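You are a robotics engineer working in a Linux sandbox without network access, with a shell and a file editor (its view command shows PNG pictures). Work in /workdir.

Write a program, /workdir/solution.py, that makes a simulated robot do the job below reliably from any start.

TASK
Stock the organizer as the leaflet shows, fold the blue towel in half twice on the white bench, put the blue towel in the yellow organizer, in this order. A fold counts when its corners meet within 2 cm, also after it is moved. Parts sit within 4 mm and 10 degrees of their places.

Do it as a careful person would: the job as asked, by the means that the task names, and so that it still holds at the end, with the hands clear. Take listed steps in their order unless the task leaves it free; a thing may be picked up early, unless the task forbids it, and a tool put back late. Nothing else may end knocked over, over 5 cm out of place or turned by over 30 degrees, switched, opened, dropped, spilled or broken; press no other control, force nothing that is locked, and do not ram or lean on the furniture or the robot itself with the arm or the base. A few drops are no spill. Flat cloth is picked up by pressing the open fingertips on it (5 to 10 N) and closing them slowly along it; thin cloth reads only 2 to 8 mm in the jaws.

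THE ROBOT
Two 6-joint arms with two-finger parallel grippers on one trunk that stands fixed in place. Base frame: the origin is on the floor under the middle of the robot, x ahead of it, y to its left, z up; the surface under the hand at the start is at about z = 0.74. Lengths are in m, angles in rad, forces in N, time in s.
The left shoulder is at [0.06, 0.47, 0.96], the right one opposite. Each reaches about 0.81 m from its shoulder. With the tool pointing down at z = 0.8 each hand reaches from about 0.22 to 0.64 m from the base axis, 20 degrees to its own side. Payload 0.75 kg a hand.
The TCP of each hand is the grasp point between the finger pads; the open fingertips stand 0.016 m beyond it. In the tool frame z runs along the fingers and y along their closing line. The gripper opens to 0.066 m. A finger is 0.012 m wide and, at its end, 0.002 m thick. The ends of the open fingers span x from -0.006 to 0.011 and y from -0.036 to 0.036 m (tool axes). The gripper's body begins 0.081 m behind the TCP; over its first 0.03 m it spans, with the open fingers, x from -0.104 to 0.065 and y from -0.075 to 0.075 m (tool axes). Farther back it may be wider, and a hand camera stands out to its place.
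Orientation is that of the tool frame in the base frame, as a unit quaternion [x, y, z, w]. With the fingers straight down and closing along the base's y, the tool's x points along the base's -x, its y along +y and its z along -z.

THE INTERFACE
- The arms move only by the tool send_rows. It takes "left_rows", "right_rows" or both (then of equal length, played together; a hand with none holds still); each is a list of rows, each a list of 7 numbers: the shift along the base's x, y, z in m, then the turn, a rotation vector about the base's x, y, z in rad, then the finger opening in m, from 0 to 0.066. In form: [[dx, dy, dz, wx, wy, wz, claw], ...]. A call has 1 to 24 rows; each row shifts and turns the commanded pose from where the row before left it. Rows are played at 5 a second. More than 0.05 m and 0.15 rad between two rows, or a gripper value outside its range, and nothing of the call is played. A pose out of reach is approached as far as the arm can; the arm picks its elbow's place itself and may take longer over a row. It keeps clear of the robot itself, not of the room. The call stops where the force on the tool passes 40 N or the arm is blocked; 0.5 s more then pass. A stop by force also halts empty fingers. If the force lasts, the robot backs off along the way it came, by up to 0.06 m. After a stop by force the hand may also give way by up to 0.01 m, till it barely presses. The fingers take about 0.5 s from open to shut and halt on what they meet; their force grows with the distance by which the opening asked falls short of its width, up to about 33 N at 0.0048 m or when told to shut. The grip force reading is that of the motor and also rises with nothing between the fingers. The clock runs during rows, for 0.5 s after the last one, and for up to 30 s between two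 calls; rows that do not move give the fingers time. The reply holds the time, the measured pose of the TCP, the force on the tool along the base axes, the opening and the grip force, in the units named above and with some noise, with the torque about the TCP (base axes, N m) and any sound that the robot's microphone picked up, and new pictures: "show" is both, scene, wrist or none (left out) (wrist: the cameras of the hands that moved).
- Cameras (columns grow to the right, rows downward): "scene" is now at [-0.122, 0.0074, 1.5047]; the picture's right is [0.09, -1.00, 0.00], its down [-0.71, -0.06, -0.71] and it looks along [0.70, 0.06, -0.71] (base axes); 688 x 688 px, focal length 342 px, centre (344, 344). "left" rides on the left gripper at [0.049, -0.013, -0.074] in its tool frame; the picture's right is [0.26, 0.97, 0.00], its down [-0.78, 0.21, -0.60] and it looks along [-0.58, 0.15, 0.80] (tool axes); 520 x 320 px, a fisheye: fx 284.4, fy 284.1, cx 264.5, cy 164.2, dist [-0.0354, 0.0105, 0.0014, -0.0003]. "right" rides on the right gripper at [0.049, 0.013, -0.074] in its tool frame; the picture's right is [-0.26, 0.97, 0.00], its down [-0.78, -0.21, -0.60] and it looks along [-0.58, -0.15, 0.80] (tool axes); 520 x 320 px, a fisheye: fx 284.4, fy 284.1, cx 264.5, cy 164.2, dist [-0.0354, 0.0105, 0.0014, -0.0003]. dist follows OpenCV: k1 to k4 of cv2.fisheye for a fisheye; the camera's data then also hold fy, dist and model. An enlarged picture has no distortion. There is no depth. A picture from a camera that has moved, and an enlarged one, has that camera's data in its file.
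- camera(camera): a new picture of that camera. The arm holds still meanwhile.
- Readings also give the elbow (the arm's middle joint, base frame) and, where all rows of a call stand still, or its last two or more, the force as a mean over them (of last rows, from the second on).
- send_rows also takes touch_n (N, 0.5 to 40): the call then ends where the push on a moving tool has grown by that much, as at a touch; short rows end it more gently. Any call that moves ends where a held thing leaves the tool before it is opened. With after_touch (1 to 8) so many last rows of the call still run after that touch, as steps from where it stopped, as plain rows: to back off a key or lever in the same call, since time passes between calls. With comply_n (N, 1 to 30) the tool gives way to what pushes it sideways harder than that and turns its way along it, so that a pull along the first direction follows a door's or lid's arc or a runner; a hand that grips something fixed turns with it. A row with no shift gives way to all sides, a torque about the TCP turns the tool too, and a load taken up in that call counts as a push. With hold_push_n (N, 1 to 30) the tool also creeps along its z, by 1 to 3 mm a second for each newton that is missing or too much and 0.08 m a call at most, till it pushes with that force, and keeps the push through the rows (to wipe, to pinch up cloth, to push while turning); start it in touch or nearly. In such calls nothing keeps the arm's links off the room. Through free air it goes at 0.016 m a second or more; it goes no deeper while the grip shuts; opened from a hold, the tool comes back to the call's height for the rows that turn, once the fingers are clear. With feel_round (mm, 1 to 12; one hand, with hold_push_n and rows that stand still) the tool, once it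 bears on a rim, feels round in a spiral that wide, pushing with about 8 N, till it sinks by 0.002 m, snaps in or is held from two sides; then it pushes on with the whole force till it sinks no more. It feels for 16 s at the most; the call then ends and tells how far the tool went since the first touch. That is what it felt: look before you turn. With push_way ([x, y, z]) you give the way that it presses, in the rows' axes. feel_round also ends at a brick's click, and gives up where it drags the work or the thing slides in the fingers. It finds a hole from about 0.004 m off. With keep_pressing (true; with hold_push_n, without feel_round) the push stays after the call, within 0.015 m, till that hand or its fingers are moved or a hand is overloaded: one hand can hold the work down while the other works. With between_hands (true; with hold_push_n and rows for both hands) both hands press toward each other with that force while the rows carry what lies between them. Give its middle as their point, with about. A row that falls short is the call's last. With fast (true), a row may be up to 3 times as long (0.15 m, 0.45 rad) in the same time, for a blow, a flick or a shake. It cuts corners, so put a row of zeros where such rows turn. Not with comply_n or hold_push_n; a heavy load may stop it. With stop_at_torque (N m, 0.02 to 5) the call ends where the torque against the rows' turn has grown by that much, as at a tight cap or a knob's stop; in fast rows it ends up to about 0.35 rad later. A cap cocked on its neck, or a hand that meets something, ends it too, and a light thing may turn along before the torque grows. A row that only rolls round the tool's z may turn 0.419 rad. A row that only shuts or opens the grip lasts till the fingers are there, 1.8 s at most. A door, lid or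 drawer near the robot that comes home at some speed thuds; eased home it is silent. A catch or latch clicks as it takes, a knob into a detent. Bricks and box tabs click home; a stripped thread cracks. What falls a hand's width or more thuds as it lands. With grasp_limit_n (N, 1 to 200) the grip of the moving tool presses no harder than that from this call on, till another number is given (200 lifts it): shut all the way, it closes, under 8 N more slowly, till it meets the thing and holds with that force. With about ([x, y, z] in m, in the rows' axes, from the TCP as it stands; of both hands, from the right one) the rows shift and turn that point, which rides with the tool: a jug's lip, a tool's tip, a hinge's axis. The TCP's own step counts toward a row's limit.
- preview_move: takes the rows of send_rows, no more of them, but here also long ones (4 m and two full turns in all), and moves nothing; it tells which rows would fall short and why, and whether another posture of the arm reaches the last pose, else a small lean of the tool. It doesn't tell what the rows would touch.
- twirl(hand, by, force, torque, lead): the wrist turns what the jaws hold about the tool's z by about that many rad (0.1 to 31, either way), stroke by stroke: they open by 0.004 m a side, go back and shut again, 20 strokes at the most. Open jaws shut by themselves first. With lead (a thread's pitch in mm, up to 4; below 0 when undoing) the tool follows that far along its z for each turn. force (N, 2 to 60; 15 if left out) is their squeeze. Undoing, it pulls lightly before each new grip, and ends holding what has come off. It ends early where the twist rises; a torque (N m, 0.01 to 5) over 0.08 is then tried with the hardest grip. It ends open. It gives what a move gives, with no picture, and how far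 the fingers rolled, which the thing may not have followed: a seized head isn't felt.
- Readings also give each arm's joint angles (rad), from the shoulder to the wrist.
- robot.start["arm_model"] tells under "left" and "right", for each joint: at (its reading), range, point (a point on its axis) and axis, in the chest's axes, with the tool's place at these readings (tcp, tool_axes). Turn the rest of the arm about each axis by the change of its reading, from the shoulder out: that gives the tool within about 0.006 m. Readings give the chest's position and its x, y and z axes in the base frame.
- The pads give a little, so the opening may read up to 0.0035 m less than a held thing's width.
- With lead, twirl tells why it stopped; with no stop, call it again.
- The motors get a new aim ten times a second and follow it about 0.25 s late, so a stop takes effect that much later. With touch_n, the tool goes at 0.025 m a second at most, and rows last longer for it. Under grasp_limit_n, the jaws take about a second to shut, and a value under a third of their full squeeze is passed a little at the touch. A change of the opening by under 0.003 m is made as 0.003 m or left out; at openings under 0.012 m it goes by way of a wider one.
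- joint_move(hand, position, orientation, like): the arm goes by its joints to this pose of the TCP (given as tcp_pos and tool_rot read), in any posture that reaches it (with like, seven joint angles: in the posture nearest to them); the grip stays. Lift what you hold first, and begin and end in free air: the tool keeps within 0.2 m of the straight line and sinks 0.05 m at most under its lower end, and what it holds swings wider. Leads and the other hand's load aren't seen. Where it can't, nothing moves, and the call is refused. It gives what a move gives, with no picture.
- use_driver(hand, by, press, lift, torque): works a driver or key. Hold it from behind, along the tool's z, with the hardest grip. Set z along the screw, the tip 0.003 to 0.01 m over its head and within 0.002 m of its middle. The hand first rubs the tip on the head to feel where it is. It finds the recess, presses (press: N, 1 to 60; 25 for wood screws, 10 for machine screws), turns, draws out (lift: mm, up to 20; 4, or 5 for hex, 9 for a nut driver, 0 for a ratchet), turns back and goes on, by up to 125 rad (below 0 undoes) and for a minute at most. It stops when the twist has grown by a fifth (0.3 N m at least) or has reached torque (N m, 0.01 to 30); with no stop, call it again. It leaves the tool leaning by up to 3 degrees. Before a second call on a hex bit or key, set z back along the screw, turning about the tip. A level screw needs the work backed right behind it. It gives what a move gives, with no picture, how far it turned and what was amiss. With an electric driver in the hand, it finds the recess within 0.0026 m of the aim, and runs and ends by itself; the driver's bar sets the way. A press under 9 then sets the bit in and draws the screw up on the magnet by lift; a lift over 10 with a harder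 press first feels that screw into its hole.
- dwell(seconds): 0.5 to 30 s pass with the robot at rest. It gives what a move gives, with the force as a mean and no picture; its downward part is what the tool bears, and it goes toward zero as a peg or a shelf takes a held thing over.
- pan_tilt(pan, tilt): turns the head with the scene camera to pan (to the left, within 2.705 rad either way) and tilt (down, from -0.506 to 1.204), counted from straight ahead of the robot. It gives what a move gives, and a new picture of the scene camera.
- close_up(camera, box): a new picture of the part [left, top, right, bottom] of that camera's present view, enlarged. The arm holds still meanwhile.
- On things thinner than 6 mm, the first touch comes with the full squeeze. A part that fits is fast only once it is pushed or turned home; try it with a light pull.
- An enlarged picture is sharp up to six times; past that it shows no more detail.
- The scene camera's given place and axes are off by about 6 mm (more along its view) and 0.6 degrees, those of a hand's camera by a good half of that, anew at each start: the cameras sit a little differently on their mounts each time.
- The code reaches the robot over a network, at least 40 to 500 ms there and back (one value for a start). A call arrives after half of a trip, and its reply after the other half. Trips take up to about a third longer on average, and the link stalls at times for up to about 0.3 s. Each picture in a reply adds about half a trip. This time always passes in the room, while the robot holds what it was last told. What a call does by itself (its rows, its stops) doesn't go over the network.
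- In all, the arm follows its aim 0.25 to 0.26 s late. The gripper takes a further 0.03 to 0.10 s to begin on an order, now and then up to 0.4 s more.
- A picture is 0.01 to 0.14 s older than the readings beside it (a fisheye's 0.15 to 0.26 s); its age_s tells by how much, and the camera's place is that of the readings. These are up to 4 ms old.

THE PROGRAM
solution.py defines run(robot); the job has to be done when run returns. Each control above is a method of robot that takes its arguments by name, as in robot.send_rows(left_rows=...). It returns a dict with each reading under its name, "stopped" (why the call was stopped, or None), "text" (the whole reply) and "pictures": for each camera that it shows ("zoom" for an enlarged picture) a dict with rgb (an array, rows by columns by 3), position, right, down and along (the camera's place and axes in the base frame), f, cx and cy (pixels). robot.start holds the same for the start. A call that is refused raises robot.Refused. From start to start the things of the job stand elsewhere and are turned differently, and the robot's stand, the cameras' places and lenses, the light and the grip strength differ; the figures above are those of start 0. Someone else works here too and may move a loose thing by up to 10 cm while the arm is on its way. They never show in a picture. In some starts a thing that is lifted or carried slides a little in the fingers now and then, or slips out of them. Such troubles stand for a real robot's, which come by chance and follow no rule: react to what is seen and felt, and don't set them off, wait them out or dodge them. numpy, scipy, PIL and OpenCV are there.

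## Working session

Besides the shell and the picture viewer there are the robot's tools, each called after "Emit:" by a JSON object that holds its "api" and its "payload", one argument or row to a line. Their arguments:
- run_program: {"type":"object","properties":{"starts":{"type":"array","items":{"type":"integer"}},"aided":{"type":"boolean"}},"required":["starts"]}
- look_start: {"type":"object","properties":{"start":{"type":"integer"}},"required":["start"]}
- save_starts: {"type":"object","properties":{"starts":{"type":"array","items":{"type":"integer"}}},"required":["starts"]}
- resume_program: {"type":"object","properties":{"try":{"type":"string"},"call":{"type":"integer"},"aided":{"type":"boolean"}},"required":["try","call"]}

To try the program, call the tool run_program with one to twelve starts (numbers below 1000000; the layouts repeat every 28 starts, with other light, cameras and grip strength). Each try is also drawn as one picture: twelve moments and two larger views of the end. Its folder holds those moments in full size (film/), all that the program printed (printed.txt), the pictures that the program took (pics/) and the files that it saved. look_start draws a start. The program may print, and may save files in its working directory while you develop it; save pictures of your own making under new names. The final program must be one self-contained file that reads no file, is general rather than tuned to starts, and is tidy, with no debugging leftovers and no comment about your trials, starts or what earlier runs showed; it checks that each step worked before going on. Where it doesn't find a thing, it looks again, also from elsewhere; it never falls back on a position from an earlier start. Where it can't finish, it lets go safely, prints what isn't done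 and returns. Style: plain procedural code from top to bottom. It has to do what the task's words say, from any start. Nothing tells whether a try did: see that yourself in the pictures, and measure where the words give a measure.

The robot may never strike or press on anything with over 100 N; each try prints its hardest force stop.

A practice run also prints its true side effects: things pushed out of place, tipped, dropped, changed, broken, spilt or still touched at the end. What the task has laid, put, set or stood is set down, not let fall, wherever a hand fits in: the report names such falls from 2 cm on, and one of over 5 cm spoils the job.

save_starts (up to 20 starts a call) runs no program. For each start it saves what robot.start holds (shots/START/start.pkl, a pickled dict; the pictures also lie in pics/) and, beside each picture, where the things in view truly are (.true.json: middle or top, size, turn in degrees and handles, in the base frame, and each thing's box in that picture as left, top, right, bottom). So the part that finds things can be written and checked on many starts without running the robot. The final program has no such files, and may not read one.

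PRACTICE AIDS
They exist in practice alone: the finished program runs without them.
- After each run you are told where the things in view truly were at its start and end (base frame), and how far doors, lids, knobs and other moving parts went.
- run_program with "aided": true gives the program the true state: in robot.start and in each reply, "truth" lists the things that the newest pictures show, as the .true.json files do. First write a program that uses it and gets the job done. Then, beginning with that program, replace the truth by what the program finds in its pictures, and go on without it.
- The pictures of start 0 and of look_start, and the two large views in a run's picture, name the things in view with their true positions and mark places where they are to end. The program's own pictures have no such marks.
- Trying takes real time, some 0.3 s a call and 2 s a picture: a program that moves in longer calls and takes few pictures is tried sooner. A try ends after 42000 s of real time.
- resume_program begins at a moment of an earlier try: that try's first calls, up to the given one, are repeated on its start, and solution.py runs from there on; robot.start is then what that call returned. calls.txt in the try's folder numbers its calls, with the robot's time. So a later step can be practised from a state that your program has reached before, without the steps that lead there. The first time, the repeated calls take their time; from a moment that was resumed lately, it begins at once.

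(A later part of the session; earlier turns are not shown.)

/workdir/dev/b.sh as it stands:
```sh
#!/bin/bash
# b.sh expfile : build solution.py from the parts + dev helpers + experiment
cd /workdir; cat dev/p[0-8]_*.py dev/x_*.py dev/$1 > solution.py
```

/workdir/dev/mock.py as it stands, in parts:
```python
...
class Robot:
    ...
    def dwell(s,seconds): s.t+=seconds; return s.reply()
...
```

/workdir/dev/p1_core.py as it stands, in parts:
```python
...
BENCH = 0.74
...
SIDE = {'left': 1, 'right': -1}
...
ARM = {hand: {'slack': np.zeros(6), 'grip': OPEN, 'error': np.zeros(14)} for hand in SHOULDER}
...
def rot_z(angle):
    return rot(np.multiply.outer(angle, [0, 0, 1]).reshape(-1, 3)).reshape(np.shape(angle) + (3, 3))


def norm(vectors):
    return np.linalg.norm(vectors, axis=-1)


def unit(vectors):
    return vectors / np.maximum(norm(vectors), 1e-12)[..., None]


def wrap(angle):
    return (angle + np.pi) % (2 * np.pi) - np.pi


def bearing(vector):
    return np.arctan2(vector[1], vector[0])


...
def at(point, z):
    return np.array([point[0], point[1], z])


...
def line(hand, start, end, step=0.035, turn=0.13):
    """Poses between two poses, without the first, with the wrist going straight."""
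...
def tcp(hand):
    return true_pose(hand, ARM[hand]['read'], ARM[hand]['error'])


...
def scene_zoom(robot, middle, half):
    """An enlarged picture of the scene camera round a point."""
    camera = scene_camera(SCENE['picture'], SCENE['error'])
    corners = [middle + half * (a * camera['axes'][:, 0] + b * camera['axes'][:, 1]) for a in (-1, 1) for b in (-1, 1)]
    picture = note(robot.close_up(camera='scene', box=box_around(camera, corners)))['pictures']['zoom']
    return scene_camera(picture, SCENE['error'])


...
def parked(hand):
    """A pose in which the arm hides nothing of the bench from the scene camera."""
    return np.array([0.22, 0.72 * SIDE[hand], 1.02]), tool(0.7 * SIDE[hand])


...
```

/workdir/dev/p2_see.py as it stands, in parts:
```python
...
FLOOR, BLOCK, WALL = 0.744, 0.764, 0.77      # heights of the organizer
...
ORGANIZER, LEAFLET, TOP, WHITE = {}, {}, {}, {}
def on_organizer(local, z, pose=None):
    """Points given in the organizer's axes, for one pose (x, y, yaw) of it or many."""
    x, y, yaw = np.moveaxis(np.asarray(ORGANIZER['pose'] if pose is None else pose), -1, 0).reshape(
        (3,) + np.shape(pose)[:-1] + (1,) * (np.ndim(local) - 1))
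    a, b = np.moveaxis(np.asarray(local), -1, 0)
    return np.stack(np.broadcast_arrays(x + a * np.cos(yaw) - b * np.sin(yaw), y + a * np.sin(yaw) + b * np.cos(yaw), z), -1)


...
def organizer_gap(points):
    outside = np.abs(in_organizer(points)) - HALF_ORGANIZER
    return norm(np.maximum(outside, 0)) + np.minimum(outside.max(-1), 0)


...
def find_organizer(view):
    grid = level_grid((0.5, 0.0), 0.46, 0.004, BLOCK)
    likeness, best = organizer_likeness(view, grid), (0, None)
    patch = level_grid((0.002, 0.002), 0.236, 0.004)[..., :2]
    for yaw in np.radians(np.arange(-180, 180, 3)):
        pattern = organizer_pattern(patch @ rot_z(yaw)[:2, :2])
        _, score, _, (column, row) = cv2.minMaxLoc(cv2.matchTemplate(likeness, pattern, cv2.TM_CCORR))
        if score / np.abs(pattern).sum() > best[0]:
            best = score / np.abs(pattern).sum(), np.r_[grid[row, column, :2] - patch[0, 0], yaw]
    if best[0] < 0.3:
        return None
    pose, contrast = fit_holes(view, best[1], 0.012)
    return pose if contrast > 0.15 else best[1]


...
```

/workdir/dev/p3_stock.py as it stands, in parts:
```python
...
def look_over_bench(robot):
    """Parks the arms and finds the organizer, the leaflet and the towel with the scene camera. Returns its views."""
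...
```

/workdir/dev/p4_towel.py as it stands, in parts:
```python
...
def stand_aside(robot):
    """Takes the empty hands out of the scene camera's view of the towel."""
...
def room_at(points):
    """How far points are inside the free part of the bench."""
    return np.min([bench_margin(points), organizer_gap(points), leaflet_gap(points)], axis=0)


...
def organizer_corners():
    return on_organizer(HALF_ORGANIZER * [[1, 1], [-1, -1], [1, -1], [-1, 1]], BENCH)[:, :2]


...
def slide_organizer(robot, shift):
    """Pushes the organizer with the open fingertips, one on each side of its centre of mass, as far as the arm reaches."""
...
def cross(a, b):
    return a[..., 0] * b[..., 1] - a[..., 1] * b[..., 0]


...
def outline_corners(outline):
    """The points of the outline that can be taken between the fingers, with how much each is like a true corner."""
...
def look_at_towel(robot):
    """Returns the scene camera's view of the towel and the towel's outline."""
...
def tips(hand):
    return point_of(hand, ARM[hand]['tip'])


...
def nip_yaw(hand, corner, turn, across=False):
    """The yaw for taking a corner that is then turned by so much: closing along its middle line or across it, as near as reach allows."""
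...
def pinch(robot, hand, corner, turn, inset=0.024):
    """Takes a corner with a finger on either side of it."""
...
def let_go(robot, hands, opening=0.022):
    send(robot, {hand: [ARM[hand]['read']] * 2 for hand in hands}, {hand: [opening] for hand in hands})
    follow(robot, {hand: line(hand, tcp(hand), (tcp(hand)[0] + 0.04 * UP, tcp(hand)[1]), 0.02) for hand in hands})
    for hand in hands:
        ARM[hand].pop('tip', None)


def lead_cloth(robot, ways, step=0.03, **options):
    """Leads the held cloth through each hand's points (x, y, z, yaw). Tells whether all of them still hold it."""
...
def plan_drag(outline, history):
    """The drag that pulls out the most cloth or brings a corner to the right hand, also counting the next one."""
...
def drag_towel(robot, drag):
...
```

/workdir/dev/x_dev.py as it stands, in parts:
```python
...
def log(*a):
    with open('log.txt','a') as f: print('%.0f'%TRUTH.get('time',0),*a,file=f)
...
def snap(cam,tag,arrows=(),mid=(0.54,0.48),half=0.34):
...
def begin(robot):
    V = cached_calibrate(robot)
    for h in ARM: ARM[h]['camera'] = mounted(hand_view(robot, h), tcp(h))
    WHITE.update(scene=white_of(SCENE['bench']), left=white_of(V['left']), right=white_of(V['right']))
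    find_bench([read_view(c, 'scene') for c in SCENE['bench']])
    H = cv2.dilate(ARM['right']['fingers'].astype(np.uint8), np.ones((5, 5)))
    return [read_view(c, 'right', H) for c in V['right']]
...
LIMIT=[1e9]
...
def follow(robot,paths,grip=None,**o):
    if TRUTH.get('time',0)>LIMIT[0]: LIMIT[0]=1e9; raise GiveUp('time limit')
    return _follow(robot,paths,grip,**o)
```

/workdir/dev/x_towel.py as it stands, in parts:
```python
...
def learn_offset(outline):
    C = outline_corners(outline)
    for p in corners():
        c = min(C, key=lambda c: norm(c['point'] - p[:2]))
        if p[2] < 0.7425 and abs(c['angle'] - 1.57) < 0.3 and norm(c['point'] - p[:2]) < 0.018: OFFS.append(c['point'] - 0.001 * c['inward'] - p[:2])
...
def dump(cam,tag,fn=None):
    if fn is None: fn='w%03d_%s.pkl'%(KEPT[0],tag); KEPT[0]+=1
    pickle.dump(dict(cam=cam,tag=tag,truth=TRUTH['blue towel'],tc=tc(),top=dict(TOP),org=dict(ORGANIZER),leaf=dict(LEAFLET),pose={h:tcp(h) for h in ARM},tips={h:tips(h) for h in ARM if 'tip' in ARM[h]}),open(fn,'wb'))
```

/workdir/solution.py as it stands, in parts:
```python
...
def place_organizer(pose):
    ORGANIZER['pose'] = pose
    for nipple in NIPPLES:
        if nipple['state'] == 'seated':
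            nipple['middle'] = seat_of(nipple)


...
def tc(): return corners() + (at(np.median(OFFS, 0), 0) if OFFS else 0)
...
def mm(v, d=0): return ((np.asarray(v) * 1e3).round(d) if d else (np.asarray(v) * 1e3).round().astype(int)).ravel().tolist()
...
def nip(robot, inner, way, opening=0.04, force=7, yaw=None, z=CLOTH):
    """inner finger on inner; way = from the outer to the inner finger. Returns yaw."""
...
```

```bash
cd /workdir/dev; cat > e11.py <<'E'

def true_index(c):
    d = norm(tc()[:, :2] - c['point']); return np.argmin(d) if d.min() < 0.018 else None
def turn_for(P, Q): return wrap(np.pi / 2 - bearing(Q['point'] - P['point']))
def pick_pair(outline):
    C = [c for c in outline_corners(outline) if true_index(c) is not None and room_at(c['point']) > 0.012]; best = (0, None, None)
    for P in C:
        for Q in C:
            if (true_index(P) - true_index(Q)) % 2 and norm(P['point'] - Q['point']) > 0.2 and organizer_gap(P['point']) > 0.035 and abs(turn_for(P, Q)) < 1.8 and \
               nip_yaw('right', P, turn_for(P, Q)) is not None and nip_yaw('left', Q, turn_for(P, Q)) is not None:
                sc = P['quality'] * Q['quality'] * (1 - 0.2 * abs(turn_for(P, Q)))
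                if sc > best[0]: best = (sc, P, Q)
    return best[1:]
def wide(robot, tag, z=0.9):
    cam = scene_zoom(robot, np.array([TOP['edges'][0] + 0.12, organizer_corners()[:, 1].max() + 0.24, z]), 0.27); dump(cam, tag); log('  ', tag, mm(tc()), [ARM[h]['width'] for h in ARM]); return cam
def fold_one(robot, P, Q):
    turn = turn_for(P, Q); i, j = true_index(P), true_index(Q); li, lj = (2 * i - j) % 4, (2 * j - i) % 4
    W, H = SIDES if {i, j} in ({0, 1}, {2, 3}) else SIDES[::-1]
    if not nip(robot, 'right', P, turn): return False
    if not nip(robot, 'left', Q, turn): let_go(robot, ['right']); return False
    n, yr = TOP['edges'][0], max(organizer_corners()[:, 1].max() + 0.075, -0.06); ym = yr + 0.16
    yaw = {h: ARM[h]['yaw'] + turn for h in ARM}
    def both(pts, w, **o): return lead_cloth(robot, {h: [[x, ym + SIDE[h] * w / 2, BENCH + z, yaw[h]] for x, z in pts] for h in ARM}, **o)
    lead_cloth(robot, {h: [[*tips(h)[:2], BENCH + 0.08, ARM[h]['yaw']]] for h in ARM})
    ok = both([(n + 0.05, 0.36)], 0.26, step=0.04); robot.dwell(seconds=1); wide(robot, 'curtain')
    d = norm(tc()[i] - tc()[li]); log('  side', mm([d, norm(tc()[j] - tc()[lj]), norm(tc()[i] - tc()[j])]), 'assumed', W, H)
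    if d > 0.31 and H < 0.31 or 0.275 < d < 0.3 and H > 0.31 and 0.275 < norm(tc()[j] - tc()[lj]) < 0.3: W, H = H, W; log('  SWAP')
    w = W - 0.016
    ok = ok and both([(n + 0.04, H + 0.01)], w); wide(robot, 'taut'); log('  force', ARM['left']['force'], ARM['right']['force'], mm(norm(tips('left') - tips('right'))))
    ok = ok and both([(n + 0.10, H - 0.03), (n + 0.19, H - 0.09), (n + 0.26, H - 0.155)], w, show='wrist'); wide(robot, 'half', 0.8)
    if not ok: log('LOST'); let_go(robot, list(ARM)); return False
    def over(dx, z, **o):
        L = {'right': tc()[li], 'left': tc()[lj]}; e = unit((L['left'] - L['right'])[:2]); f = np.array([e[1], -e[0]]); mid = (L['left'] + L['right'])[:2] / 2
        lead_cloth(robot, {h: [[*(mid + SIDE[h] * w / 2 * e + dx * f), BENCH + z, yaw[h]]] for h in ARM}, **o)
    over(0.09, 0.11); wide(robot, 'back', 0.78)
    over(0.025, 0.04, show='wrist'); wide(robot, 'low', 0.76)
    over(0.003, 0.008, step=0.015, show='wrist'); log('  down', mm(tips('right') - tc()[li]), mm(tips('left') - tc()[lj]))
    let_go(robot, list(ARM))
    cam, outline = look_at_towel(robot); T = tc(); g = [T[i] - T[li], T[j] - T[lj]]; snap(cam, 'F1 %d,%d' % tuple(mm(norm(np.array(g))))); log('FOLD1', mm(g), {k: v for k, v in TRUTH['blue towel'].items() if k not in ('own_corners', 'box', 'corners', 'name')})
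    return max(norm(np.array(g))) < 0.04 and TRUTH['blue towel']['lies_open'] > 0.42 and (outline, li, lj)
def box_of(outline):
    B = cv2.boxPoints(cv2.minAreaRect(outline.astype(np.float32))).astype(float); m = B.mean(0)
    return [B[np.argmax((B - m) @ d)] for d in ((-1, -0.6), (-1, 0.6), (1, 0.6), (1, -0.6))]
def fold_two(robot, outline, li, lj):
    NR, NL, FL, FR = box_of(outline); u = unit(NR - NL); L = norm(NR - NL); share = RS.choice([0.35, 0.5]); log('FOLD2 share', share)
    a = NL + share * (FL - NL); near = outline[np.abs(cross(outline - a, u)) < 0.004]; a, b = near[np.argmin(near @ u)], near[np.argmax(near @ u)]
    global nip_choice
    old = nip_choice; nip_choice = lambda: (RS.choice([0.024, 0.03]), 0.008, RS.choice([0.06, 0.12]))
    got = nip(robot, 'left', {'point': a, 'inward': u}, 0); nip_choice = old
    if not got: return False
    ref, yaw, k = None, ARM['left']['yaw'], L / 0.297; start = R0[0]
    for dx, z, st in ((0.23, 0.07, 0.03), (0.148, 0.14, 0.03), (0.06, 0.11, 0.03), (0.018, 0.05, 0.03), (0.004, 0.012, 0.015)):
        goal = b + (tc()[li] - start[li])[:2] - dx * k * u
        lead_cloth(robot, {'left': [[*goal, BENCH + z * k, yaw]]}, step=st); wide(robot, 'f2', 0.78)
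    let_go(robot, ['left']); cam, outline = look_at_towel(robot); T = tc(); g = norm(T[:, None] - T).max(); snap(cam, 'F2 %d' % mm(g)[0]); log('FOLD2', mm(T - T[li]), {k: v for k, v in TRUTH['blue towel'].items() if k not in ('own_corners', 'box', 'corners', 'name')})
    return g < 0.06 and outline
def transfer(robot, outline):
    NR, NL, FL, FR = box_of(outline); mid = (NR + FL) / 2; inward = unit(mid - NR); point = outline[np.argmin(outline @ inward)]
    turn = wrap(4 * (ORGANIZER['pose'][2] - bearing(FR - NR))) / 4
    if not any(pinch(robot, 'right', {'point': point, 'inward': inward}, turn, 0.028) for _ in range(2)): return
    yaw = ARM['right']['yaw']; tray = on_organizer([0.055, 0], 0)[:2]; way = rot_z(turn)[:2, :2] @ inward; arm = norm(mid - tips('right')[:2]); log('  arm', arm)
    lead_cloth(robot, {'right': [[*(tips('right')[:2] + 0.05 * inward), BENCH + 0.09, yaw], [*(mid + 0.03 * inward), BENCH + 0.26, yaw]]}); wide(robot, 'carry')
    lead_cloth(robot, {'right': [[*(tray + 0.07 * way), BENCH + 0.26, yaw + turn], [*(tray + 0.07 * way), BENCH + 0.2, yaw + turn]]})
    lead_cloth(robot, {'right': [[*(tray + 0.02 * way), BENCH + 0.14, yaw + turn], [*(tray - 0.05 * way), BENCH + 0.07, yaw + turn], [*(tray - arm * way), FLOOR + 0.008, yaw + turn]]}, step=0.02)
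    let_go(robot, ['right'], 0.04); stand_aside(robot); follow(robot, {'right': line('right', tcp('right'), parked('right'), 0.048)})
    cam = scene_zoom(robot, at(tray, 0.75), 0.3); T = tc(); snap(cam, 'T %d' % mm(norm(T[:, None] - T).max())[0], mid=(0.54, -0.1)); log('PUT', mm(T - T[0]), TRUTH['blue towel'])
R0 = [None]
def run(robot):
    begin(robot); LIMIT[0] = 260
    try:
        look_over_bench(robot); home = ORGANIZER['pose'].copy()
        slide_organizer(robot, np.array([0, -0.135 - organizer_corners()[:, 1].max()]))
        history = []
        for _ in range(12):
            cam, outline = look_at_towel(robot); learn_offset(outline); P, Q = pick_pair(outline)
            if P is not None:
                snap(cam, 'pair', [(P['point'], Q['point'])]); done = fold_one(robot, P, Q); history = []
                if done:
                    R0[0] = tc(); out = fold_two(robot, *done)
                    if out is not False: transfer(robot, out)
                    break
                continue
            drag = plan_drag(outline, history)
            if drag is None: snap(cam, 'none'); break
            snap(cam, 'drag', [(drag['corner']['point'], drag['end'])]); ok = drag_towel(robot, drag)
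            history = [(rot_z(drag['turn'] * ok)[:2, :2] @ way, 0.6 * weight) for way, weight in history + [(-unit(drag['body']), 1.6)]]
    except GiveUp as e: log('GIVEUP', e)
E
cd ..; sed -i '/^def snap(cam,tag,arrows=(),mid=(0.54,0.48)/,/log(.TOP.,SHOT/d' dev/x_dev.py; grep -n "def snap" dev/x_*.py; bash dev/b.sh e11.py; time python3 dev/mock.py 0; cat /tmp/mock/999_start0/log.txt | head -40
```

```text
dev/x_towel.py:15:def snap(cam,tag,arrows=(),mid=(0.54,0.22),half=0.36):
mock ok: calls 150 sim s 262 pics 67
13   pushed left [-1, -304, 1] [0, 0, 2] [-0.4  0.4  0.6]
20   slid [0, 0] of [0, -307] turn 0.1
20 TOP 0 drag 0.36 [449, 367, 741, 412, 284, 764, 518, 239, 741, 595, 463, 741]
29     down [15, -3, 20]
32     closed left 0.002 c3[2, 24, -13]
41 TOP 1 drag 0.36 [449, 367, 741, 412, 284, 764, 518, 239, 741, 595, 463, 741]
50     down [15, -3, 20]
53     closed left 0.002 c3[2, 24, -13]
62 TOP 2 drag 0.36 [449, 367, 741, 412, 284, 764, 518, 239, 741, 595, 463, 741]
71     down [15, -3, 20]
74     closed left 0.002 c3[2, 24, -13]
83 TOP 3 drag 0.36 [449, 367, 741, 412, 284, 764, 518, 239, 741, 595, 463, 741]
92     down [15, -3, 20]
95     closed left 0.002 c3[2, 24, -13]
104 TOP 4 drag 0.36 [449, 367, 741, 412, 284, 764, 518, 239, 741, 595, 463, 741]
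113     down [15, -3, 20]
116     closed left 0.002 c3[2, 24, -13]
125 TOP 5 drag 0.36 [449, 367, 741, 412, 284, 764, 518, 239, 741, 595, 463, 741]
134     down [15, -3, 20]
137     closed left 0.002 c3[2, 24, -13]
146 TOP 6 drag 0.36 [449, 367, 741, 412, 284, 764, 518, 239, 741, 595, 463, 741]
155     down [15, -3, 20]
158     closed left 0.002 c3[2, 24, -13]
167 TOP 7 drag 0.36 [449, 367, 741, 412, 284, 764, 518, 239, 741, 595, 463, 741]
176     down [15, -3, 20]
179     closed left 0.002 c3[2, 24, -13]
188 TOP 8 drag 0.36 [449, 367, 741, 412, 284, 764, 518, 239, 741, 595, 463, 741]
197     down [15, -3, 20]
200     closed left 0.002 c3[2, 24, -13]
209 TOP 9 drag 0.36 [449, 367, 741, 412, 284, 764, 518, 239, 741, 595, 463, 741]
218     down [15, -3, 20]
221     closed left 0.002 c3[2, 24, -13]
230 TOP 10 drag 0.36 [449, 367, 741, 412, 284, 764, 518, 239, 741, 595, 463, 741]
239     down [15, -3, 20]
242     closed left 0.002 c3[2, 24, -13]
251 TOP 11 drag 0.36 [449, 367, 741, 412, 284, 764, 518, 239, 741, 595, 463, 741]
260     down [15, -3, 20]
262 GIVEUP time limit
real	0m59.064s
user	0m57.934s
sys	0m1.118s
```

```bash
cd /workdir; cat > /tmp/t11.py <<'E'

def run(robot):
    global corner_in, tc
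    begin(robot); look_over_bench(robot); place_organizer(ORGANIZER['pose'] - [0, 0.31, 0]); stand_aside(robot)
    corner_in = lambda cam, p, i: p
    tc = lambda: np.array([[0.33, -0.05, 0.741], [0.33, 0.28, 0.741], [0.62, 0.28, 0.741], [0.62, -0.05, 0.741]])
    P = {'point': tc()[3, :2] - [0.0, 0], 'inward': unit(np.array([-1., 1]))}; Q = {'point': tc()[2, :2], 'inward': unit(np.array([-1., -1]))}
    print(nip_yaw('right', P, 0), nip_yaw('left', Q, 0))
    P = {'point': tc()[0, :2], 'inward': unit(np.array([1., 1]))}; Q = {'point': tc()[1, :2], 'inward': unit(np.array([1., -1]))}
    tc0 = tc; fold_one(robot, P, Q)
    out = np.vstack([np.linspace(a, b, 100) for a, b in zip([(.33, -.05), (.48, -.05), (.48, .28), (.33, .28)], [(.48, -.05), (.48, .28), (.33, .28), (.33, -.05)])])
    R0[0] = tc(); fold_two(robot, out, 0, 1); out[:, 1] = -0.05 + (out[:, 1] + 0.05) / 2; transfer(robot, out)
    slide_organizer(robot, np.array([0, 0.31]))
E
cat solution.py /tmp/t11.py > /tmp/s.py; cp /tmp/s.py solution.py; python3 dev/mock.py 0; cut -c1-200 /tmp/mock/999_start0/log.txt | grep -v "TOP\|down\|closed" | head -50; bash dev/b.sh e11.py
```

```text
0.7853981633974492 -0.7853981633974484
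mock ok: calls 73 sim s 110 pics 37
11    nip right 0.03 0.012 0.05 seen [0, 0] skew 0.00 lean 0.00 c0[0, 0, -1]
20    nip left 0.024 0.012 0.05 seen [0, 0] skew 0.00 lean 0.00 c1[0, 0, -1]
29    curtain [330, -50, 741, 330, 280, 741, 620, 280, 741, 620, -50, 741] [0.002, 0.002]
29   side [290, 290, 330] assumed 0.333 0.297
32    taut [330, -50, 741, 330, 280, 741, 620, 280, 741, 620, -50, 741] [0.002, 0.002]
32   force [-0.4  0.4  0.6] [ 0.5 -0.7 -0.1] [322]
34    half [330, -50, 741, 330, 280, 741, 620, 280, 741, 620, -50, 741] [0.002, 0.002]
37    back [330, -50, 741, 330, 280, 741, 620, 280, 741, 620, -50, 741] [0.002, 0.002]
39    low [330, -50, 741, 330, 280, 741, 620, 280, 741, 620, -50, 741] [0.002, 0.002]
47 FOLD1 [-290, 0, 0, -290, 0, 0] {'centre': [0.475, 0.37, 0.755], 'top_z': 0.798, 'lies_open': 0.36}
47 FOLD2 share 0.35
50    nip left 0.03 0.008 0.12 seen [0, 0] skew 0.00 lean 0.00 c1[-56, 0, -1]
57    f2 [330, -50, 741, 330, 280, 741, 620, 280, 741, 620, -50, 741] [0.002, 0.022]
58    f2 [330, -50, 741, 330, 280, 741, 620, 280, 741, 620, -50, 741] [0.002, 0.022]
60    f2 [330, -50, 741, 330, 280, 741, 620, 280, 741, 620, -50, 741] [0.002, 0.022]
61    f2 [330, -50, 741, 330, 280, 741, 620, 280, 741, 620, -50, 741] [0.002, 0.022]
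63    f2 [330, -50, 741, 330, 280, 741, 620, 280, 741, 620, -50, 741] [0.002, 0.022]
69 FOLD2 [0, 0, 0, 0, 330, 0, 290, 330, 0, 290, 0, 0] {'centre': [0.475, 0.37, 0.755], 'top_z': 0.798, 'lies_open': 0.36}
78   arm 0.07196858427732486
81    carry [330, -50, 741, 330, 280, 741, 620, 280, 741, 620, -50, 741] [0.022, 0.002]
95 PUT [0, 0, 0, 0, 330, 0, 290, 330, 0, 290, 0, 0] {'name': 'blue towel', 'centre': [0.475, 0.37, 0.755], 'corners': [[0.405, 0.427, 0.752], [0.422, 0.272, 0.741], [0.533, 0.271, 0.741], [0.585, 0.46
105   pushed right [2, 328, 3] [2, 0, 3] [ 0.5 -0.7 -0.1]
110   slid [0, 310] of [0, 310] turn 0.0
```

```bash
cd /workdir; sed -i 's/grid = level_grid((0.5, 0.0), 0.46, 0.004, BLOCK)/grid = level_grid((0.5, -0.08), 0.56, 0.004, BLOCK)[25:-25]/' dev/p2_see.py; sed -i 's/LIMIT\[0\] = 260/LIMIT[0] = 220/' dev/e11.py; bash dev/b.sh e11.py; grep -n "0.56, 0.004" solution.py
```

```text
683:    grid = level_grid((0.5, -0.08), 0.56, 0.004, BLOCK)[25:-25]
```

Emit:
{"api": "run_program", "payload": {
  "starts": [0,1,2,3,4,6,7,8,9],
  "aided": true
}}

```text
start 0: the program ran to its end; ended at 222 s after 104 calls; force stops 0; side effects: shop towel is still touched; picture: runs/025_start0/film.png
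truly, at the start (base frame, m): yellow organizer middle [0.462, 0.026, 0.755], turned -81.0 degrees; brass pipe nipple middle [0.318, -0.196, 0.759], turned -177.0 degrees; brass pipe nipple middle [0.632, -0.241, 0.765], turned 127.0 degrees; brass pipe nipple middle [0.553, -0.187, 0.772], turned 106.0 degrees; brass pipe nipple middle [0.576, -0.286, 0.778], turned -31.0 degrees; brass pipe nipple middle [0.661, -0.173, 0.784], turned -54.0 degrees; brass pipe nipple middle [0.438, -0.279, 0.791], turned -87.0 degrees; black pipe nipple middle [0.552, -0.35, 0.759], turned -84.0 degrees; black pipe nipple middle [0.343, -0.355, 0.765], turned -179.0 degrees; black pipe nipple middle [0.451, -0.177, 0.772], turned -65.0 degrees; black pipe nipple middle [0.296, -0.277, 0.778], turned 66.0 degrees; black pipe nipple middle [0.35, -0.257, 0.784], turned 119.0 degrees; black pipe nipple middle [0.504, -0.215, 0.791], turned 176.0 degrees; blue towel middle [0.475, 0.37, 0.755], its own corners [[0.439, 0.372, 0.741], [0.402, 0.289, 0.764], [0.508, 0.244, 0.741], [0.585, 0.468, 0.741]], 36% lying open; white bench top [0.595, 0.215, 0.74], turned -90.0 degrees; yellow organizer top [0.516, 0.034, 0.744], turned -81.0 degrees
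truly, at the end (base frame, m): yellow organizer middle [0.497, -0.253, 0.755], turned -81.0 degrees; brass pipe nipple middle [0.312, -0.209, 0.759], turned 150.0 degrees; brass pipe nipple middle [0.65, -0.369, 0.765], turned 129.0 degrees; brass pipe nipple middle [0.6, -0.377, 0.778], turned -12.0 degrees; brass pipe nipple middle [0.667, -0.182, 0.784], turned -44.0 degrees; brass pipe nipple middle [0.455, -0.4, 0.791], turned -89.0 degrees; black pipe nipple middle [0.336, -0.376, 0.765], turned 150.0 degrees; black pipe nipple middle [0.296, -0.277, 0.778], turned 66.0 degrees; black pipe nipple middle [0.375, -0.416, 0.784], turned 118.0 degrees; black pipe nipple middle [0.531, -0.39, 0.791], turned 174.0 degrees; blue towel middle [0.393, 0.169, 0.744], its own corners [[0.329, 0.313, 0.741], [0.34, 0.027, 0.741], [0.325, 0.032, 0.74], [0.382, 0.265, 0.745]], 48% lying open; white bench top [0.595, 0.215, 0.74], turned -90.0 degrees; yellow organizer top [0.552, -0.244, 0.744], turned -81.0 degrees

start 1: the program ran to its end; ended at 221 s after 100 calls; force stops 0; side effects: none; picture: runs/025_start1/film.png
truly, at the start (base frame, m): yellow organizer middle [0.446, -0.05, 0.755], turned -85.0 degrees; brass pipe nipple middle [0.336, -0.472, 0.759], turned 51.0 degrees; brass pipe nipple middle [0.516, -0.472, 0.765], turned -138.0 degrees; brass pipe nipple middle [0.331, -0.346, 0.772], turned -148.0 degrees; brass pipe nipple middle [0.554, -0.382, 0.778], turned -109.0 degrees; brass pipe nipple middle [0.467, -0.331, 0.784], turned -79.0 degrees; brass pipe nipple middle [0.523, -0.337, 0.791], turned -104.0 degrees; black pipe nipple middle [0.323, -0.417, 0.759], turned 140.0 degrees; black pipe nipple middle [0.461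, -0.405, 0.765], turned -107.0 degrees; black pipe nipple middle [0.614, -0.409, 0.772], turned -130.0 degrees; black pipe nipple middle [0.602, -0.286, 0.778], turned -171.0 degrees; black pipe nipple middle [0.404, -0.255, 0.784], turned 164.0 degrees; black pipe nipple middle [0.399, -0.379, 0.791], turned -154.0 degrees; blue towel middle [0.504, 0.28, 0.757], its own corners [[0.467, 0.289, 0.741], [0.41, 0.219, 0.771], [0.48, 0.223, 0.769], [0.613, 0.371, 0.741]], 29% lying open; white bench top [0.595, 0.115, 0.74], turned -90.0 degrees; yellow organizer top [0.501, -0.045, 0.744], turned -85.0 degrees
truly, at the end (base frame, m): yellow organizer middle [0.466, -0.27, 0.755], turned -84.0 degrees; brass pipe nipple middle [0.336, -0.472, 0.759], turned 51.0 degrees; brass pipe nipple middle [0.516, -0.472, 0.765], turned -138.0 degrees; brass pipe nipple middle [0.343, -0.423, 0.772], turned -127.0 degrees; black pipe nipple middle [0.32, -0.428, 0.759], turned 134.0 degrees; black pipe nipple middle [0.457, -0.414, 0.765], turned -119.0 degrees; black pipe nipple middle [0.616, -0.395, 0.778], turned -176.0 degrees; black pipe nipple middle [0.427, -0.416, 0.784], turned 175.0 degrees; black pipe nipple middle [0.4, -0.419, 0.791], turned -156.0 degrees; blue towel middle [0.319, 0.282, 0.747], its own corners [[0.266, 0.439, 0.749], [0.312, 0.176, 0.741], [0.393, 0.16, 0.741], [0.256, 0.398, 0.741]], 36% lying open; white bench top [0.595, 0.115, 0.74], turned -90.0 degrees; yellow organizer top [0.521, -0.264, 0.744], turned -84.0 degrees

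start 2: the program ran to its end; ended at 143 s after 81 calls; force stops 1, the hardest at 40 N; side effects: none; picture: runs/025_start2/film.png
truly, at the start (base frame, m): yellow organizer middle [0.496, -0.048, 0.755], turned -92.0 degrees; brass pipe nipple middle [0.428, -0.571, 0.759], turned -101.0 degrees; brass pipe nipple middle [0.574, -0.489, 0.765], turned -70.0 degrees; brass pipe nipple middle [0.501, -0.33, 0.772], turned 42.0 degrees; brass pipe nipple middle [0.412, -0.303, 0.778], turned -93.0 degrees; brass pipe nipple middle [0.498, -0.497, 0.784], turned -75.0 degrees; brass pipe nipple middle [0.469, -0.414, 0.791], turned -71.0 degrees; black pipe nipple middle [0.575, -0.31, 0.759], turned -9.0 degrees; black pipe nipple middle [0.295, -0.163, 0.765], turned -162.0 degrees; black pipe nipple middle [0.402, -0.382, 0.772], turned 151.0 degrees; black pipe nipple middle [0.494, -0.55, 0.778], turned 115.0 degrees; black pipe nipple middle [0.408, -0.444, 0.784], turned 148.0 degrees; black pipe nipple middle [0.682, -0.489, 0.791], turned -122.0 degrees; blue towel middle [0.528, 0.185, 0.757], its own corners [[0.49, 0.174, 0.741], [0.49, 0.097, 0.776], [0.531, 0.08, 0.779], [0.66, 0.287, 0.741]], 37% lying open; white bench top [0.595, 0.015, 0.74], turned -90.0 degrees; yellow organizer top [0.551, -0.05, 0.744], turned -92.0 degrees
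truly, at the end (base frame, m): yellow organizer middle [0.493, -0.227, 0.755], turned -91.0 degrees; brass pipe nipple middle [0.428, -0.571, 0.759], turned -101.0 degrees; brass pipe nipple middle [0.574, -0.489, 0.765], turned -70.0 degrees; brass pipe nipple middle [0.501, -0.366, 0.772], turned 42.0 degrees; brass pipe nipple middle [0.412, -0.364, 0.778], turned -95.0 degrees; brass pipe nipple middle [0.498, -0.497, 0.784], turned -75.0 degrees; brass pipe nipple middle [0.469, -0.414, 0.791], turned -71.0 degrees; black pipe nipple middle [0.574, -0.37, 0.759], turned -10.0 degrees; black pipe nipple middle [0.295, -0.163, 0.765], turned -162.0 degrees; black pipe nipple middle [0.401, -0.385, 0.772], turned 149.0 degrees; black pipe nipple middle [0.494, -0.55, 0.778], turned 115.0 degrees; black pipe nipple middle [0.408, -0.444, 0.784], turned 148.0 degrees; black pipe nipple middle [0.682, -0.489, 0.791], turned -122.0 degrees; blue towel middle [0.582, -0.196, 0.76], its own corners [[0.467, -0.296, 0.756], [0.542, -0.072, 0.742], [0.562, -0.092, 0.741], [0.481, -0.289, 0.745]], 36% lying open; white bench top [0.595, 0.015, 0.74], turned -90.0 degrees; yellow organizer top [0.548, -0.228, 0.744], turned -91.0 degrees

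start 3: the program ran to its end; ended at 220 s after 112 calls; force stops 2, the hardest at 40 N; side effects: shop towel is still touched; picture: runs/025_start3/film.png
truly, at the start (base frame, m): yellow organizer middle [0.454, 0.026, 0.755], turned -97.0 degrees; brass pipe nipple middle [0.612, -0.342, 0.759], turned -51.0 degrees; brass pipe nipple middle [0.526, -0.206, 0.765], turned -89.0 degrees; brass pipe nipple middle [0.437, -0.463, 0.772], turned 41.0 degrees; brass pipe nipple middle [0.469, -0.266, 0.778], turned -14.0 degrees; brass pipe nipple middle [0.562, -0.349, 0.784], turned -77.0 degrees; brass pipe nipple middle [0.322, -0.283, 0.791], turned -83.0 degrees; black pipe nipple middle [0.282, -0.424, 0.759], turned -104.0 degrees; black pipe nipple middle [0.622, -0.466, 0.765], turned -30.0 degrees; black pipe nipple middle [0.497, -0.489, 0.772], turned 43.0 degrees; black pipe nipple middle [0.578, -0.289, 0.778], turned 92.0 degrees; black pipe nipple middle [0.479, -0.374, 0.784], turned -3.0 degrees; black pipe nipple middle [0.708, -0.415, 0.791], turned 74.0 degrees; blue towel middle [0.442, 0.368, 0.759], its own corners [[0.412, 0.346, 0.741], [0.407, 0.279, 0.771], [0.415, 0.29, 0.766], [0.477, 0.482, 0.741]], 27% lying open; white bench top [0.595, 0.115, 0.74], turned -90.0 degrees; yellow organizer top [0.508, 0.019, 0.744], turned -97.0 degrees
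truly, at the end (base frame, m): yellow organizer middle [0.452, -0.003, 0.755], turned -96.0 degrees; brass pipe nipple middle [0.612, -0.342, 0.759], turned -51.0 degrees; brass pipe nipple middle [0.526, -0.206, 0.765], turned -89.0 degrees; brass pipe nipple middle [0.437, -0.463, 0.772], turned 41.0 degrees; brass pipe nipple middle [0.469, -0.266, 0.778], turned -14.0 degrees; brass pipe nipple middle [0.562, -0.349, 0.784], turned -77.0 degrees; brass pipe nipple middle [0.322, -0.283, 0.791], turned -83.0 degrees; black pipe nipple middle [0.282, -0.424, 0.759], turned -104.0 degrees; black pipe nipple middle [0.497, -0.489, 0.772], turned 43.0 degrees; black pipe nipple middle [0.578, -0.289, 0.778], turned 92.0 degrees; black pipe nipple middle [0.479, -0.374, 0.784], turned -3.0 degrees; black pipe nipple middle [0.708, -0.415, 0.791], turned 74.0 degrees; blue towel middle [0.473, 0.366, 0.743], its own corners [[0.578, 0.521, 0.768], [0.326, 0.487, 0.746], [0.351, 0.286, 0.745], [0.628, 0.22, 0.741]], 87% lying open; white bench top [0.595, 0.115, 0.74], turned -90.0 degrees; yellow organizer top [0.507, -0.008, 0.744], turned -96.0 degrees

start 4: the program ran to its end; ended at 221 s after 105 calls; force stops 3, the hardest at 42 N; side effects: shop towel is still touched; picture: runs/025_start4/film.png
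truly, at the start (base frame, m): yellow organizer middle [0.461, -0.116, 0.755], turned -77.0 degrees; brass pipe nipple middle [0.355, -0.426, 0.759], turned -150.0 degrees; brass pipe nipple middle [0.473, -0.485, 0.765], turned -69.0 degrees; brass pipe nipple middle [0.483, -0.543, 0.772], turned 27.0 degrees; brass pipe nipple middle [0.467, -0.326, 0.778], turned -135.0 degrees; brass pipe nipple middle [0.417, -0.4, 0.784], turned -84.0 degrees; brass pipe nipple middle [0.46, -0.404, 0.791], turned -114.0 degrees; black pipe nipple middle [0.606, -0.369, 0.759], turned -52.0 degrees; black pipe nipple middle [0.307, -0.377, 0.765], turned 61.0 degrees; black pipe nipple middle [0.297, -0.431, 0.772], turned -125.0 degrees; black pipe nipple middle [0.533, -0.572, 0.778], turned -158.0 degrees; black pipe nipple middle [0.301, -0.547, 0.784], turned -127.0 degrees; black pipe nipple middle [0.285, -0.485, 0.791], turned -60.0 degrees; blue towel middle [0.546, 0.248, 0.757], its own corners [[0.511, 0.255, 0.741], [0.455, 0.204, 0.759], [0.48, 0.204, 0.758], [0.665, 0.303, 0.741]], 30% lying open; white bench top [0.595, 0.015, 0.74], turned -90.0 degrees; yellow organizer top [0.515, -0.103, 0.744], turned -77.0 degrees
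truly, at the end (base frame, m): yellow organizer middle [0.495, -0.273, 0.755], turned -77.0 degrees; brass pipe nipple middle [0.483, -0.543, 0.772], turned 27.0 degrees; brass pipe nipple middle [0.486, -0.417, 0.778], turned -132.0 degrees; brass pipe nipple middle [0.464, -0.422, 0.791], turned -111.0 degrees; black pipe nipple middle [0.611, -0.39, 0.759], turned -49.0 degrees; black pipe nipple middle [0.297, -0.431, 0.772], turned -125.0 degrees; black pipe nipple middle [0.533, -0.572, 0.778], turned -158.0 degrees; black pipe nipple middle [0.301, -0.547, 0.784], turned -127.0 degrees; black pipe nipple middle [0.285, -0.485, 0.791], turned -60.0 degrees; blue towel middle [0.337, 0.168, 0.745], its own corners [[0.262, 0.291, 0.768], [0.266, 0.067, 0.757], [0.313, 0.007, 0.741], [0.25, 0.287, 0.751]], 48% lying open; white bench top [0.595, 0.015, 0.74], turned -90.0 degrees; yellow organizer top [0.548, -0.26, 0.744], turned -77.0 degrees

start 6: the program ran to its end; ended at 223 s after 101 calls; force stops 0; side effects: shop towel is still touched; picture: runs/025_start6/film.png
truly, at the start (base frame, m): yellow organizer middle [0.545, 0.011, 0.755], turned 4.0 degrees; brass pipe nipple middle [0.48, -0.306, 0.759], turned -107.0 degrees; brass pipe nipple middle [0.571, -0.476, 0.765], turned 33.0 degrees; brass pipe nipple middle [0.42, -0.244, 0.772], turned 158.0 degrees; brass pipe nipple middle [0.664, -0.391, 0.778], turned -115.0 degrees; brass pipe nipple middle [0.544, -0.302, 0.784], turned -59.0 degrees; brass pipe nipple middle [0.573, -0.247, 0.791], turned -77.0 degrees; black pipe nipple middle [0.694, -0.209, 0.759], turned 169.0 degrees; black pipe nipple middle [0.39, -0.454, 0.765], turned 31.0 degrees; black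 pipe nipple middle [0.612, -0.393, 0.772], turned -93.0 degrees; black pipe nipple middle [0.657, -0.459, 0.778], turned -100.0 degrees; black pipe nipple middle [0.497, -0.37, 0.784], turned 50.0 degrees; black pipe nipple middle [0.487, -0.462, 0.791], turned -159.0 degrees; blue towel middle [0.6, 0.361, 0.758], its own corners [[0.577, 0.347, 0.741], [0.552, 0.28, 0.76], [0.653, 0.236, 0.741], [0.686, 0.464, 0.741]], 31% lying open; white bench top [0.695, 0.115, 0.74], turned -90.0 degrees; yellow organizer top [0.541, 0.066, 0.744], turned 4.0 degrees
truly, at the end (base frame, m): yellow organizer middle [0.554, -0.183, 0.755], turned 5.0 degrees; brass pipe nipple middle [0.42, -0.244, 0.772], turned 158.0 degrees; brass pipe nipple middle [0.664, -0.391, 0.778], turned -115.0 degrees; brass pipe nipple middle [0.548, -0.36, 0.784], turned -47.0 degrees; brass pipe nipple middle [0.58, -0.357, 0.791], turned -74.0 degrees; black pipe nipple middle [0.708, -0.244, 0.759], turned -157.0 degrees; black pipe nipple middle [0.39, -0.454, 0.765], turned 31.0 degrees; black pipe nipple middle [0.612, -0.393, 0.772], turned -93.0 degrees; black pipe nipple middle [0.657, -0.459, 0.778], turned -100.0 degrees; black pipe nipple middle [0.499, -0.377, 0.784], turned 55.0 degrees; black pipe nipple middle [0.487, -0.462, 0.791], turned -159.0 degrees; blue towel middle [0.488, 0.218, 0.744], its own corners [[0.426, 0.066, 0.756], [0.477, 0.083, 0.745], [0.445, 0.373, 0.743], [0.474, 0.385, 0.741]], 45% lying open; white bench top [0.695, 0.115, 0.74], turned -90.0 degrees

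start 7: the program ran to its end; ended at 222 s after 106 calls; force stops 1, the hardest at 40 N; side effects: none; picture: runs/025_start7/film.png
truly, at the start (base frame, m): yellow organizer middle [0.514, 0.013, 0.755], turned -59.0 degrees; brass pipe nipple middle [0.39, -0.431, 0.759], turned -79.0 degrees; brass pipe nipple middle [0.627, -0.418, 0.765], turned -92.0 degrees; brass pipe nipple middle [0.658, -0.353, 0.772], turned 11.0 degrees; brass pipe nipple middle [0.317, -0.402, 0.778], turned -113.0 degrees; brass pipe nipple middle [0.546, -0.348, 0.784], turned -71.0 degrees; brass pipe nipple middle [0.603, -0.295, 0.791], turned -93.0 degrees; black pipe nipple middle [0.33, -0.281, 0.759], turned -46.0 degrees; black pipe nipple middle [0.455, -0.307, 0.765], turned 80.0 degrees; black pipe nipple middle [0.506, -0.253, 0.772], turned -53.0 degrees; black pipe nipple middle [0.413, -0.247, 0.778], turned 46.0 degrees; black pipe nipple middle [0.685, -0.255, 0.784], turned 71.0 degrees; black pipe nipple middle [0.376, -0.366, 0.791], turned -1.0 degrees; blue towel middle [0.542, 0.415, 0.759], its own corners [[0.508, 0.411, 0.741], [0.472, 0.345, 0.779], [0.486, 0.354, 0.769], [0.66, 0.499, 0.741]], 28% lying open; white bench top [0.645, 0.165, 0.74], turned -90.0 degrees; yellow organizer top [0.561, 0.041, 0.744], turned -59.0 degrees
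truly, at the end (base frame, m): yellow organizer middle [0.589, -0.169, 0.755], turned -59.0 degrees; brass pipe nipple middle [0.39, -0.431, 0.759], turned -79.0 degrees; brass pipe nipple middle [0.627, -0.418, 0.765], turned -92.0 degrees; brass pipe nipple middle [0.658, -0.353, 0.772], turned 11.0 degrees; brass pipe nipple middle [0.317, -0.402, 0.778], turned -113.0 degrees; brass pipe nipple middle [0.55, -0.373, 0.784], turned -82.0 degrees; brass pipe nipple middle [0.614, -0.316, 0.791], turned -92.0 degrees; black pipe nipple middle [0.33, -0.281, 0.759], turned -46.0 degrees; black pipe nipple middle [0.455, -0.307, 0.765], turned 80.0 degrees; black pipe nipple middle [0.559, -0.351, 0.772], turned -48.0 degrees; black pipe nipple middle [0.413, -0.247, 0.778], turned 46.0 degrees; black pipe nipple middle [0.694, -0.27, 0.784], turned 71.0 degrees; black pipe nipple middle [0.376, -0.366, 0.791], turned -1.0 degrees; blue towel middle [0.401, 0.174, 0.748], its own corners [[0.474, 0.368, 0.749], [0.395, 0.191, 0.741], [0.371, -0.041, 0.743], [0.416, 0.217, 0.741]], 55% lying open; white bench top [0.645, 0.165, 0.74], turned -90.0 degrees; yellow organizer top [0.636, -0.14, 0.744], turned -59.0 degrees

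start 8: the program ran to its end; ended at 221 s after 95 calls; force stops 0; side effects: shop towel is still touched; picture: runs/025_start8/film.png
truly, at the start (base frame, m): yellow organizer middle [0.463, 0.069, 0.755], turned -90.0 degrees; brass pipe nipple middle [0.351, -0.344, 0.759], turned -5.0 degrees; brass pipe nipple middle [0.392, -0.268, 0.765], turned 15.0 degrees; brass pipe nipple middle [0.575, -0.324, 0.772], turned -14.0 degrees; brass pipe nipple middle [0.585, -0.185, 0.778], turned -59.0 degrees; brass pipe nipple middle [0.66, -0.266, 0.784], turned -92.0 degrees; brass pipe nipple middle [0.402, -0.135, 0.791], turned -70.0 degrees; black pipe nipple middle [0.542, -0.383, 0.759], turned -26.0 degrees; black pipe nipple middle [0.44, -0.207, 0.765], turned 59.0 degrees; black pipe nipple middle [0.319, -0.215, 0.772], turned -148.0 degrees; black pipe nipple middle [0.31, -0.29, 0.778], turned -125.0 degrees; black pipe nipple middle [0.387, -0.215, 0.784], turned 111.0 degrees; black pipe nipple middle [0.578, -0.233, 0.791], turned -139.0 degrees; blue towel middle [0.55, 0.379, 0.755], its own corners [[0.518, 0.353, 0.741], [0.513, 0.286, 0.771], [0.61, 0.261, 0.741], [0.599, 0.508, 0.741]], 34% lying open; white bench top [0.595, 0.215, 0.74], turned -90.0 degrees; yellow organizer top [0.518, 0.069, 0.744], turned -90.0 degrees
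truly, at the end (base frame, m): yellow organizer middle [0.464, -0.257, 0.755], turned -89.0 degrees; brass pipe nipple middle [0.6, -0.393, 0.778], turned -33.0 degrees; brass pipe nipple middle [0.66, -0.266, 0.784], turned -92.0 degrees; brass pipe nipple middle [0.418, -0.396, 0.791], turned -59.0 degrees; black pipe nipple middle [0.542, -0.397, 0.759], turned -27.0 degrees; black pipe nipple middle [0.301, -0.4, 0.778], turned -139.0 degrees; black pipe nipple middle [0.569, -0.396, 0.791], turned -168.0 degrees; blue towel middle [0.467, 0.17, 0.743], its own corners [[0.59, 0.204, 0.741], [0.489, 0.388, 0.741], [0.285, 0.153, 0.773], [0.455, -0.043, 0.741]], 91% lying open; white bench top [0.595, 0.215, 0.74], turned -90.0 degrees; yellow organizer top [0.519, -0.256, 0.744], turned -89.0 degrees

start 9: the program ran to its end; ended at 220 s after 96 calls; force stops 0; side effects: shop towel is still touched; picture: runs/025_start9/film.png
truly, at the start (base frame, m): yellow organizer middle [0.57, 0.001, 0.755], turned -18.0 degrees; brass pipe nipple middle [0.788, -0.383, 0.759], turned -65.0 degrees; brass pipe nipple middle [0.569, -0.362, 0.765], turned 12.0 degrees; brass pipe nipple middle [0.57, -0.409, 0.772], turned -169.0 degrees; brass pipe nipple middle [0.44, -0.252, 0.778], turned 138.0 degrees; brass pipe nipple middle [0.658, -0.392, 0.784], turned -126.0 degrees; brass pipe nipple middle [0.497, -0.302, 0.791], turned -124.0 degrees; black pipe nipple middle [0.505, -0.496, 0.759], turned -163.0 degrees; black pipe nipple middle [0.493, -0.236, 0.765], turned 21.0 degrees; black pipe nipple middle [0.426, -0.348, 0.772], turned -81.0 degrees; black pipe nipple middle [0.725, -0.25, 0.778], turned 43.0 degrees; black pipe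 nipple middle [0.658, -0.45, 0.784], turned 101.0 degrees; black pipe nipple middle [0.617, -0.306, 0.791], turned -48.0 degrees; blue towel middle [0.629, 0.343, 0.758], its own corners [[0.595, 0.339, 0.741], [0.569, 0.258, 0.757], [0.699, 0.232, 0.741], [0.683, 0.446, 0.741]], 30% lying open; white bench top [0.695, 0.115, 0.74], turned -90.0 degrees; yellow organizer top [0.588, 0.053, 0.744], turned -18.0 degrees
truly, at the end (base frame, m): yellow organizer middle [0.555, -0.057, 0.755], turned -16.0 degrees; brass pipe nipple middle [0.788, -0.383, 0.759], turned -65.0 degrees; brass pipe nipple middle [0.569, -0.362, 0.765], turned 12.0 degrees; brass pipe nipple middle [0.44, -0.252, 0.778], turned 138.0 degrees; brass pipe nipple middle [0.658, -0.392, 0.784], turned -126.0 degrees; brass pipe nipple middle [0.497, -0.302, 0.791], turned -124.0 degrees; black pipe nipple middle [0.505, -0.496, 0.759], turned -163.0 degrees; black pipe nipple middle [0.493, -0.236, 0.765], turned 21.0 degrees; black pipe nipple middle [0.426, -0.348, 0.772], turned -81.0 degrees; black pipe nipple middle [0.725, -0.25, 0.778], turned 43.0 degrees; black pipe nipple middle [0.617, -0.306, 0.791], turned -48.0 degrees; blue towel middle [0.511, 0.487, 0.743], its own corners [[0.394, 0.451, 0.741], [0.557, 0.282, 0.741], [0.708, 0.564, 0.75], [0.457, 0.696, 0.741]], 90% lying open; white bench top [0.695, 0.115, 0.74], turned -90.0 degrees; yellow organizer top [0.57, -0.005, 0.744], turned -16.0 degrees
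```

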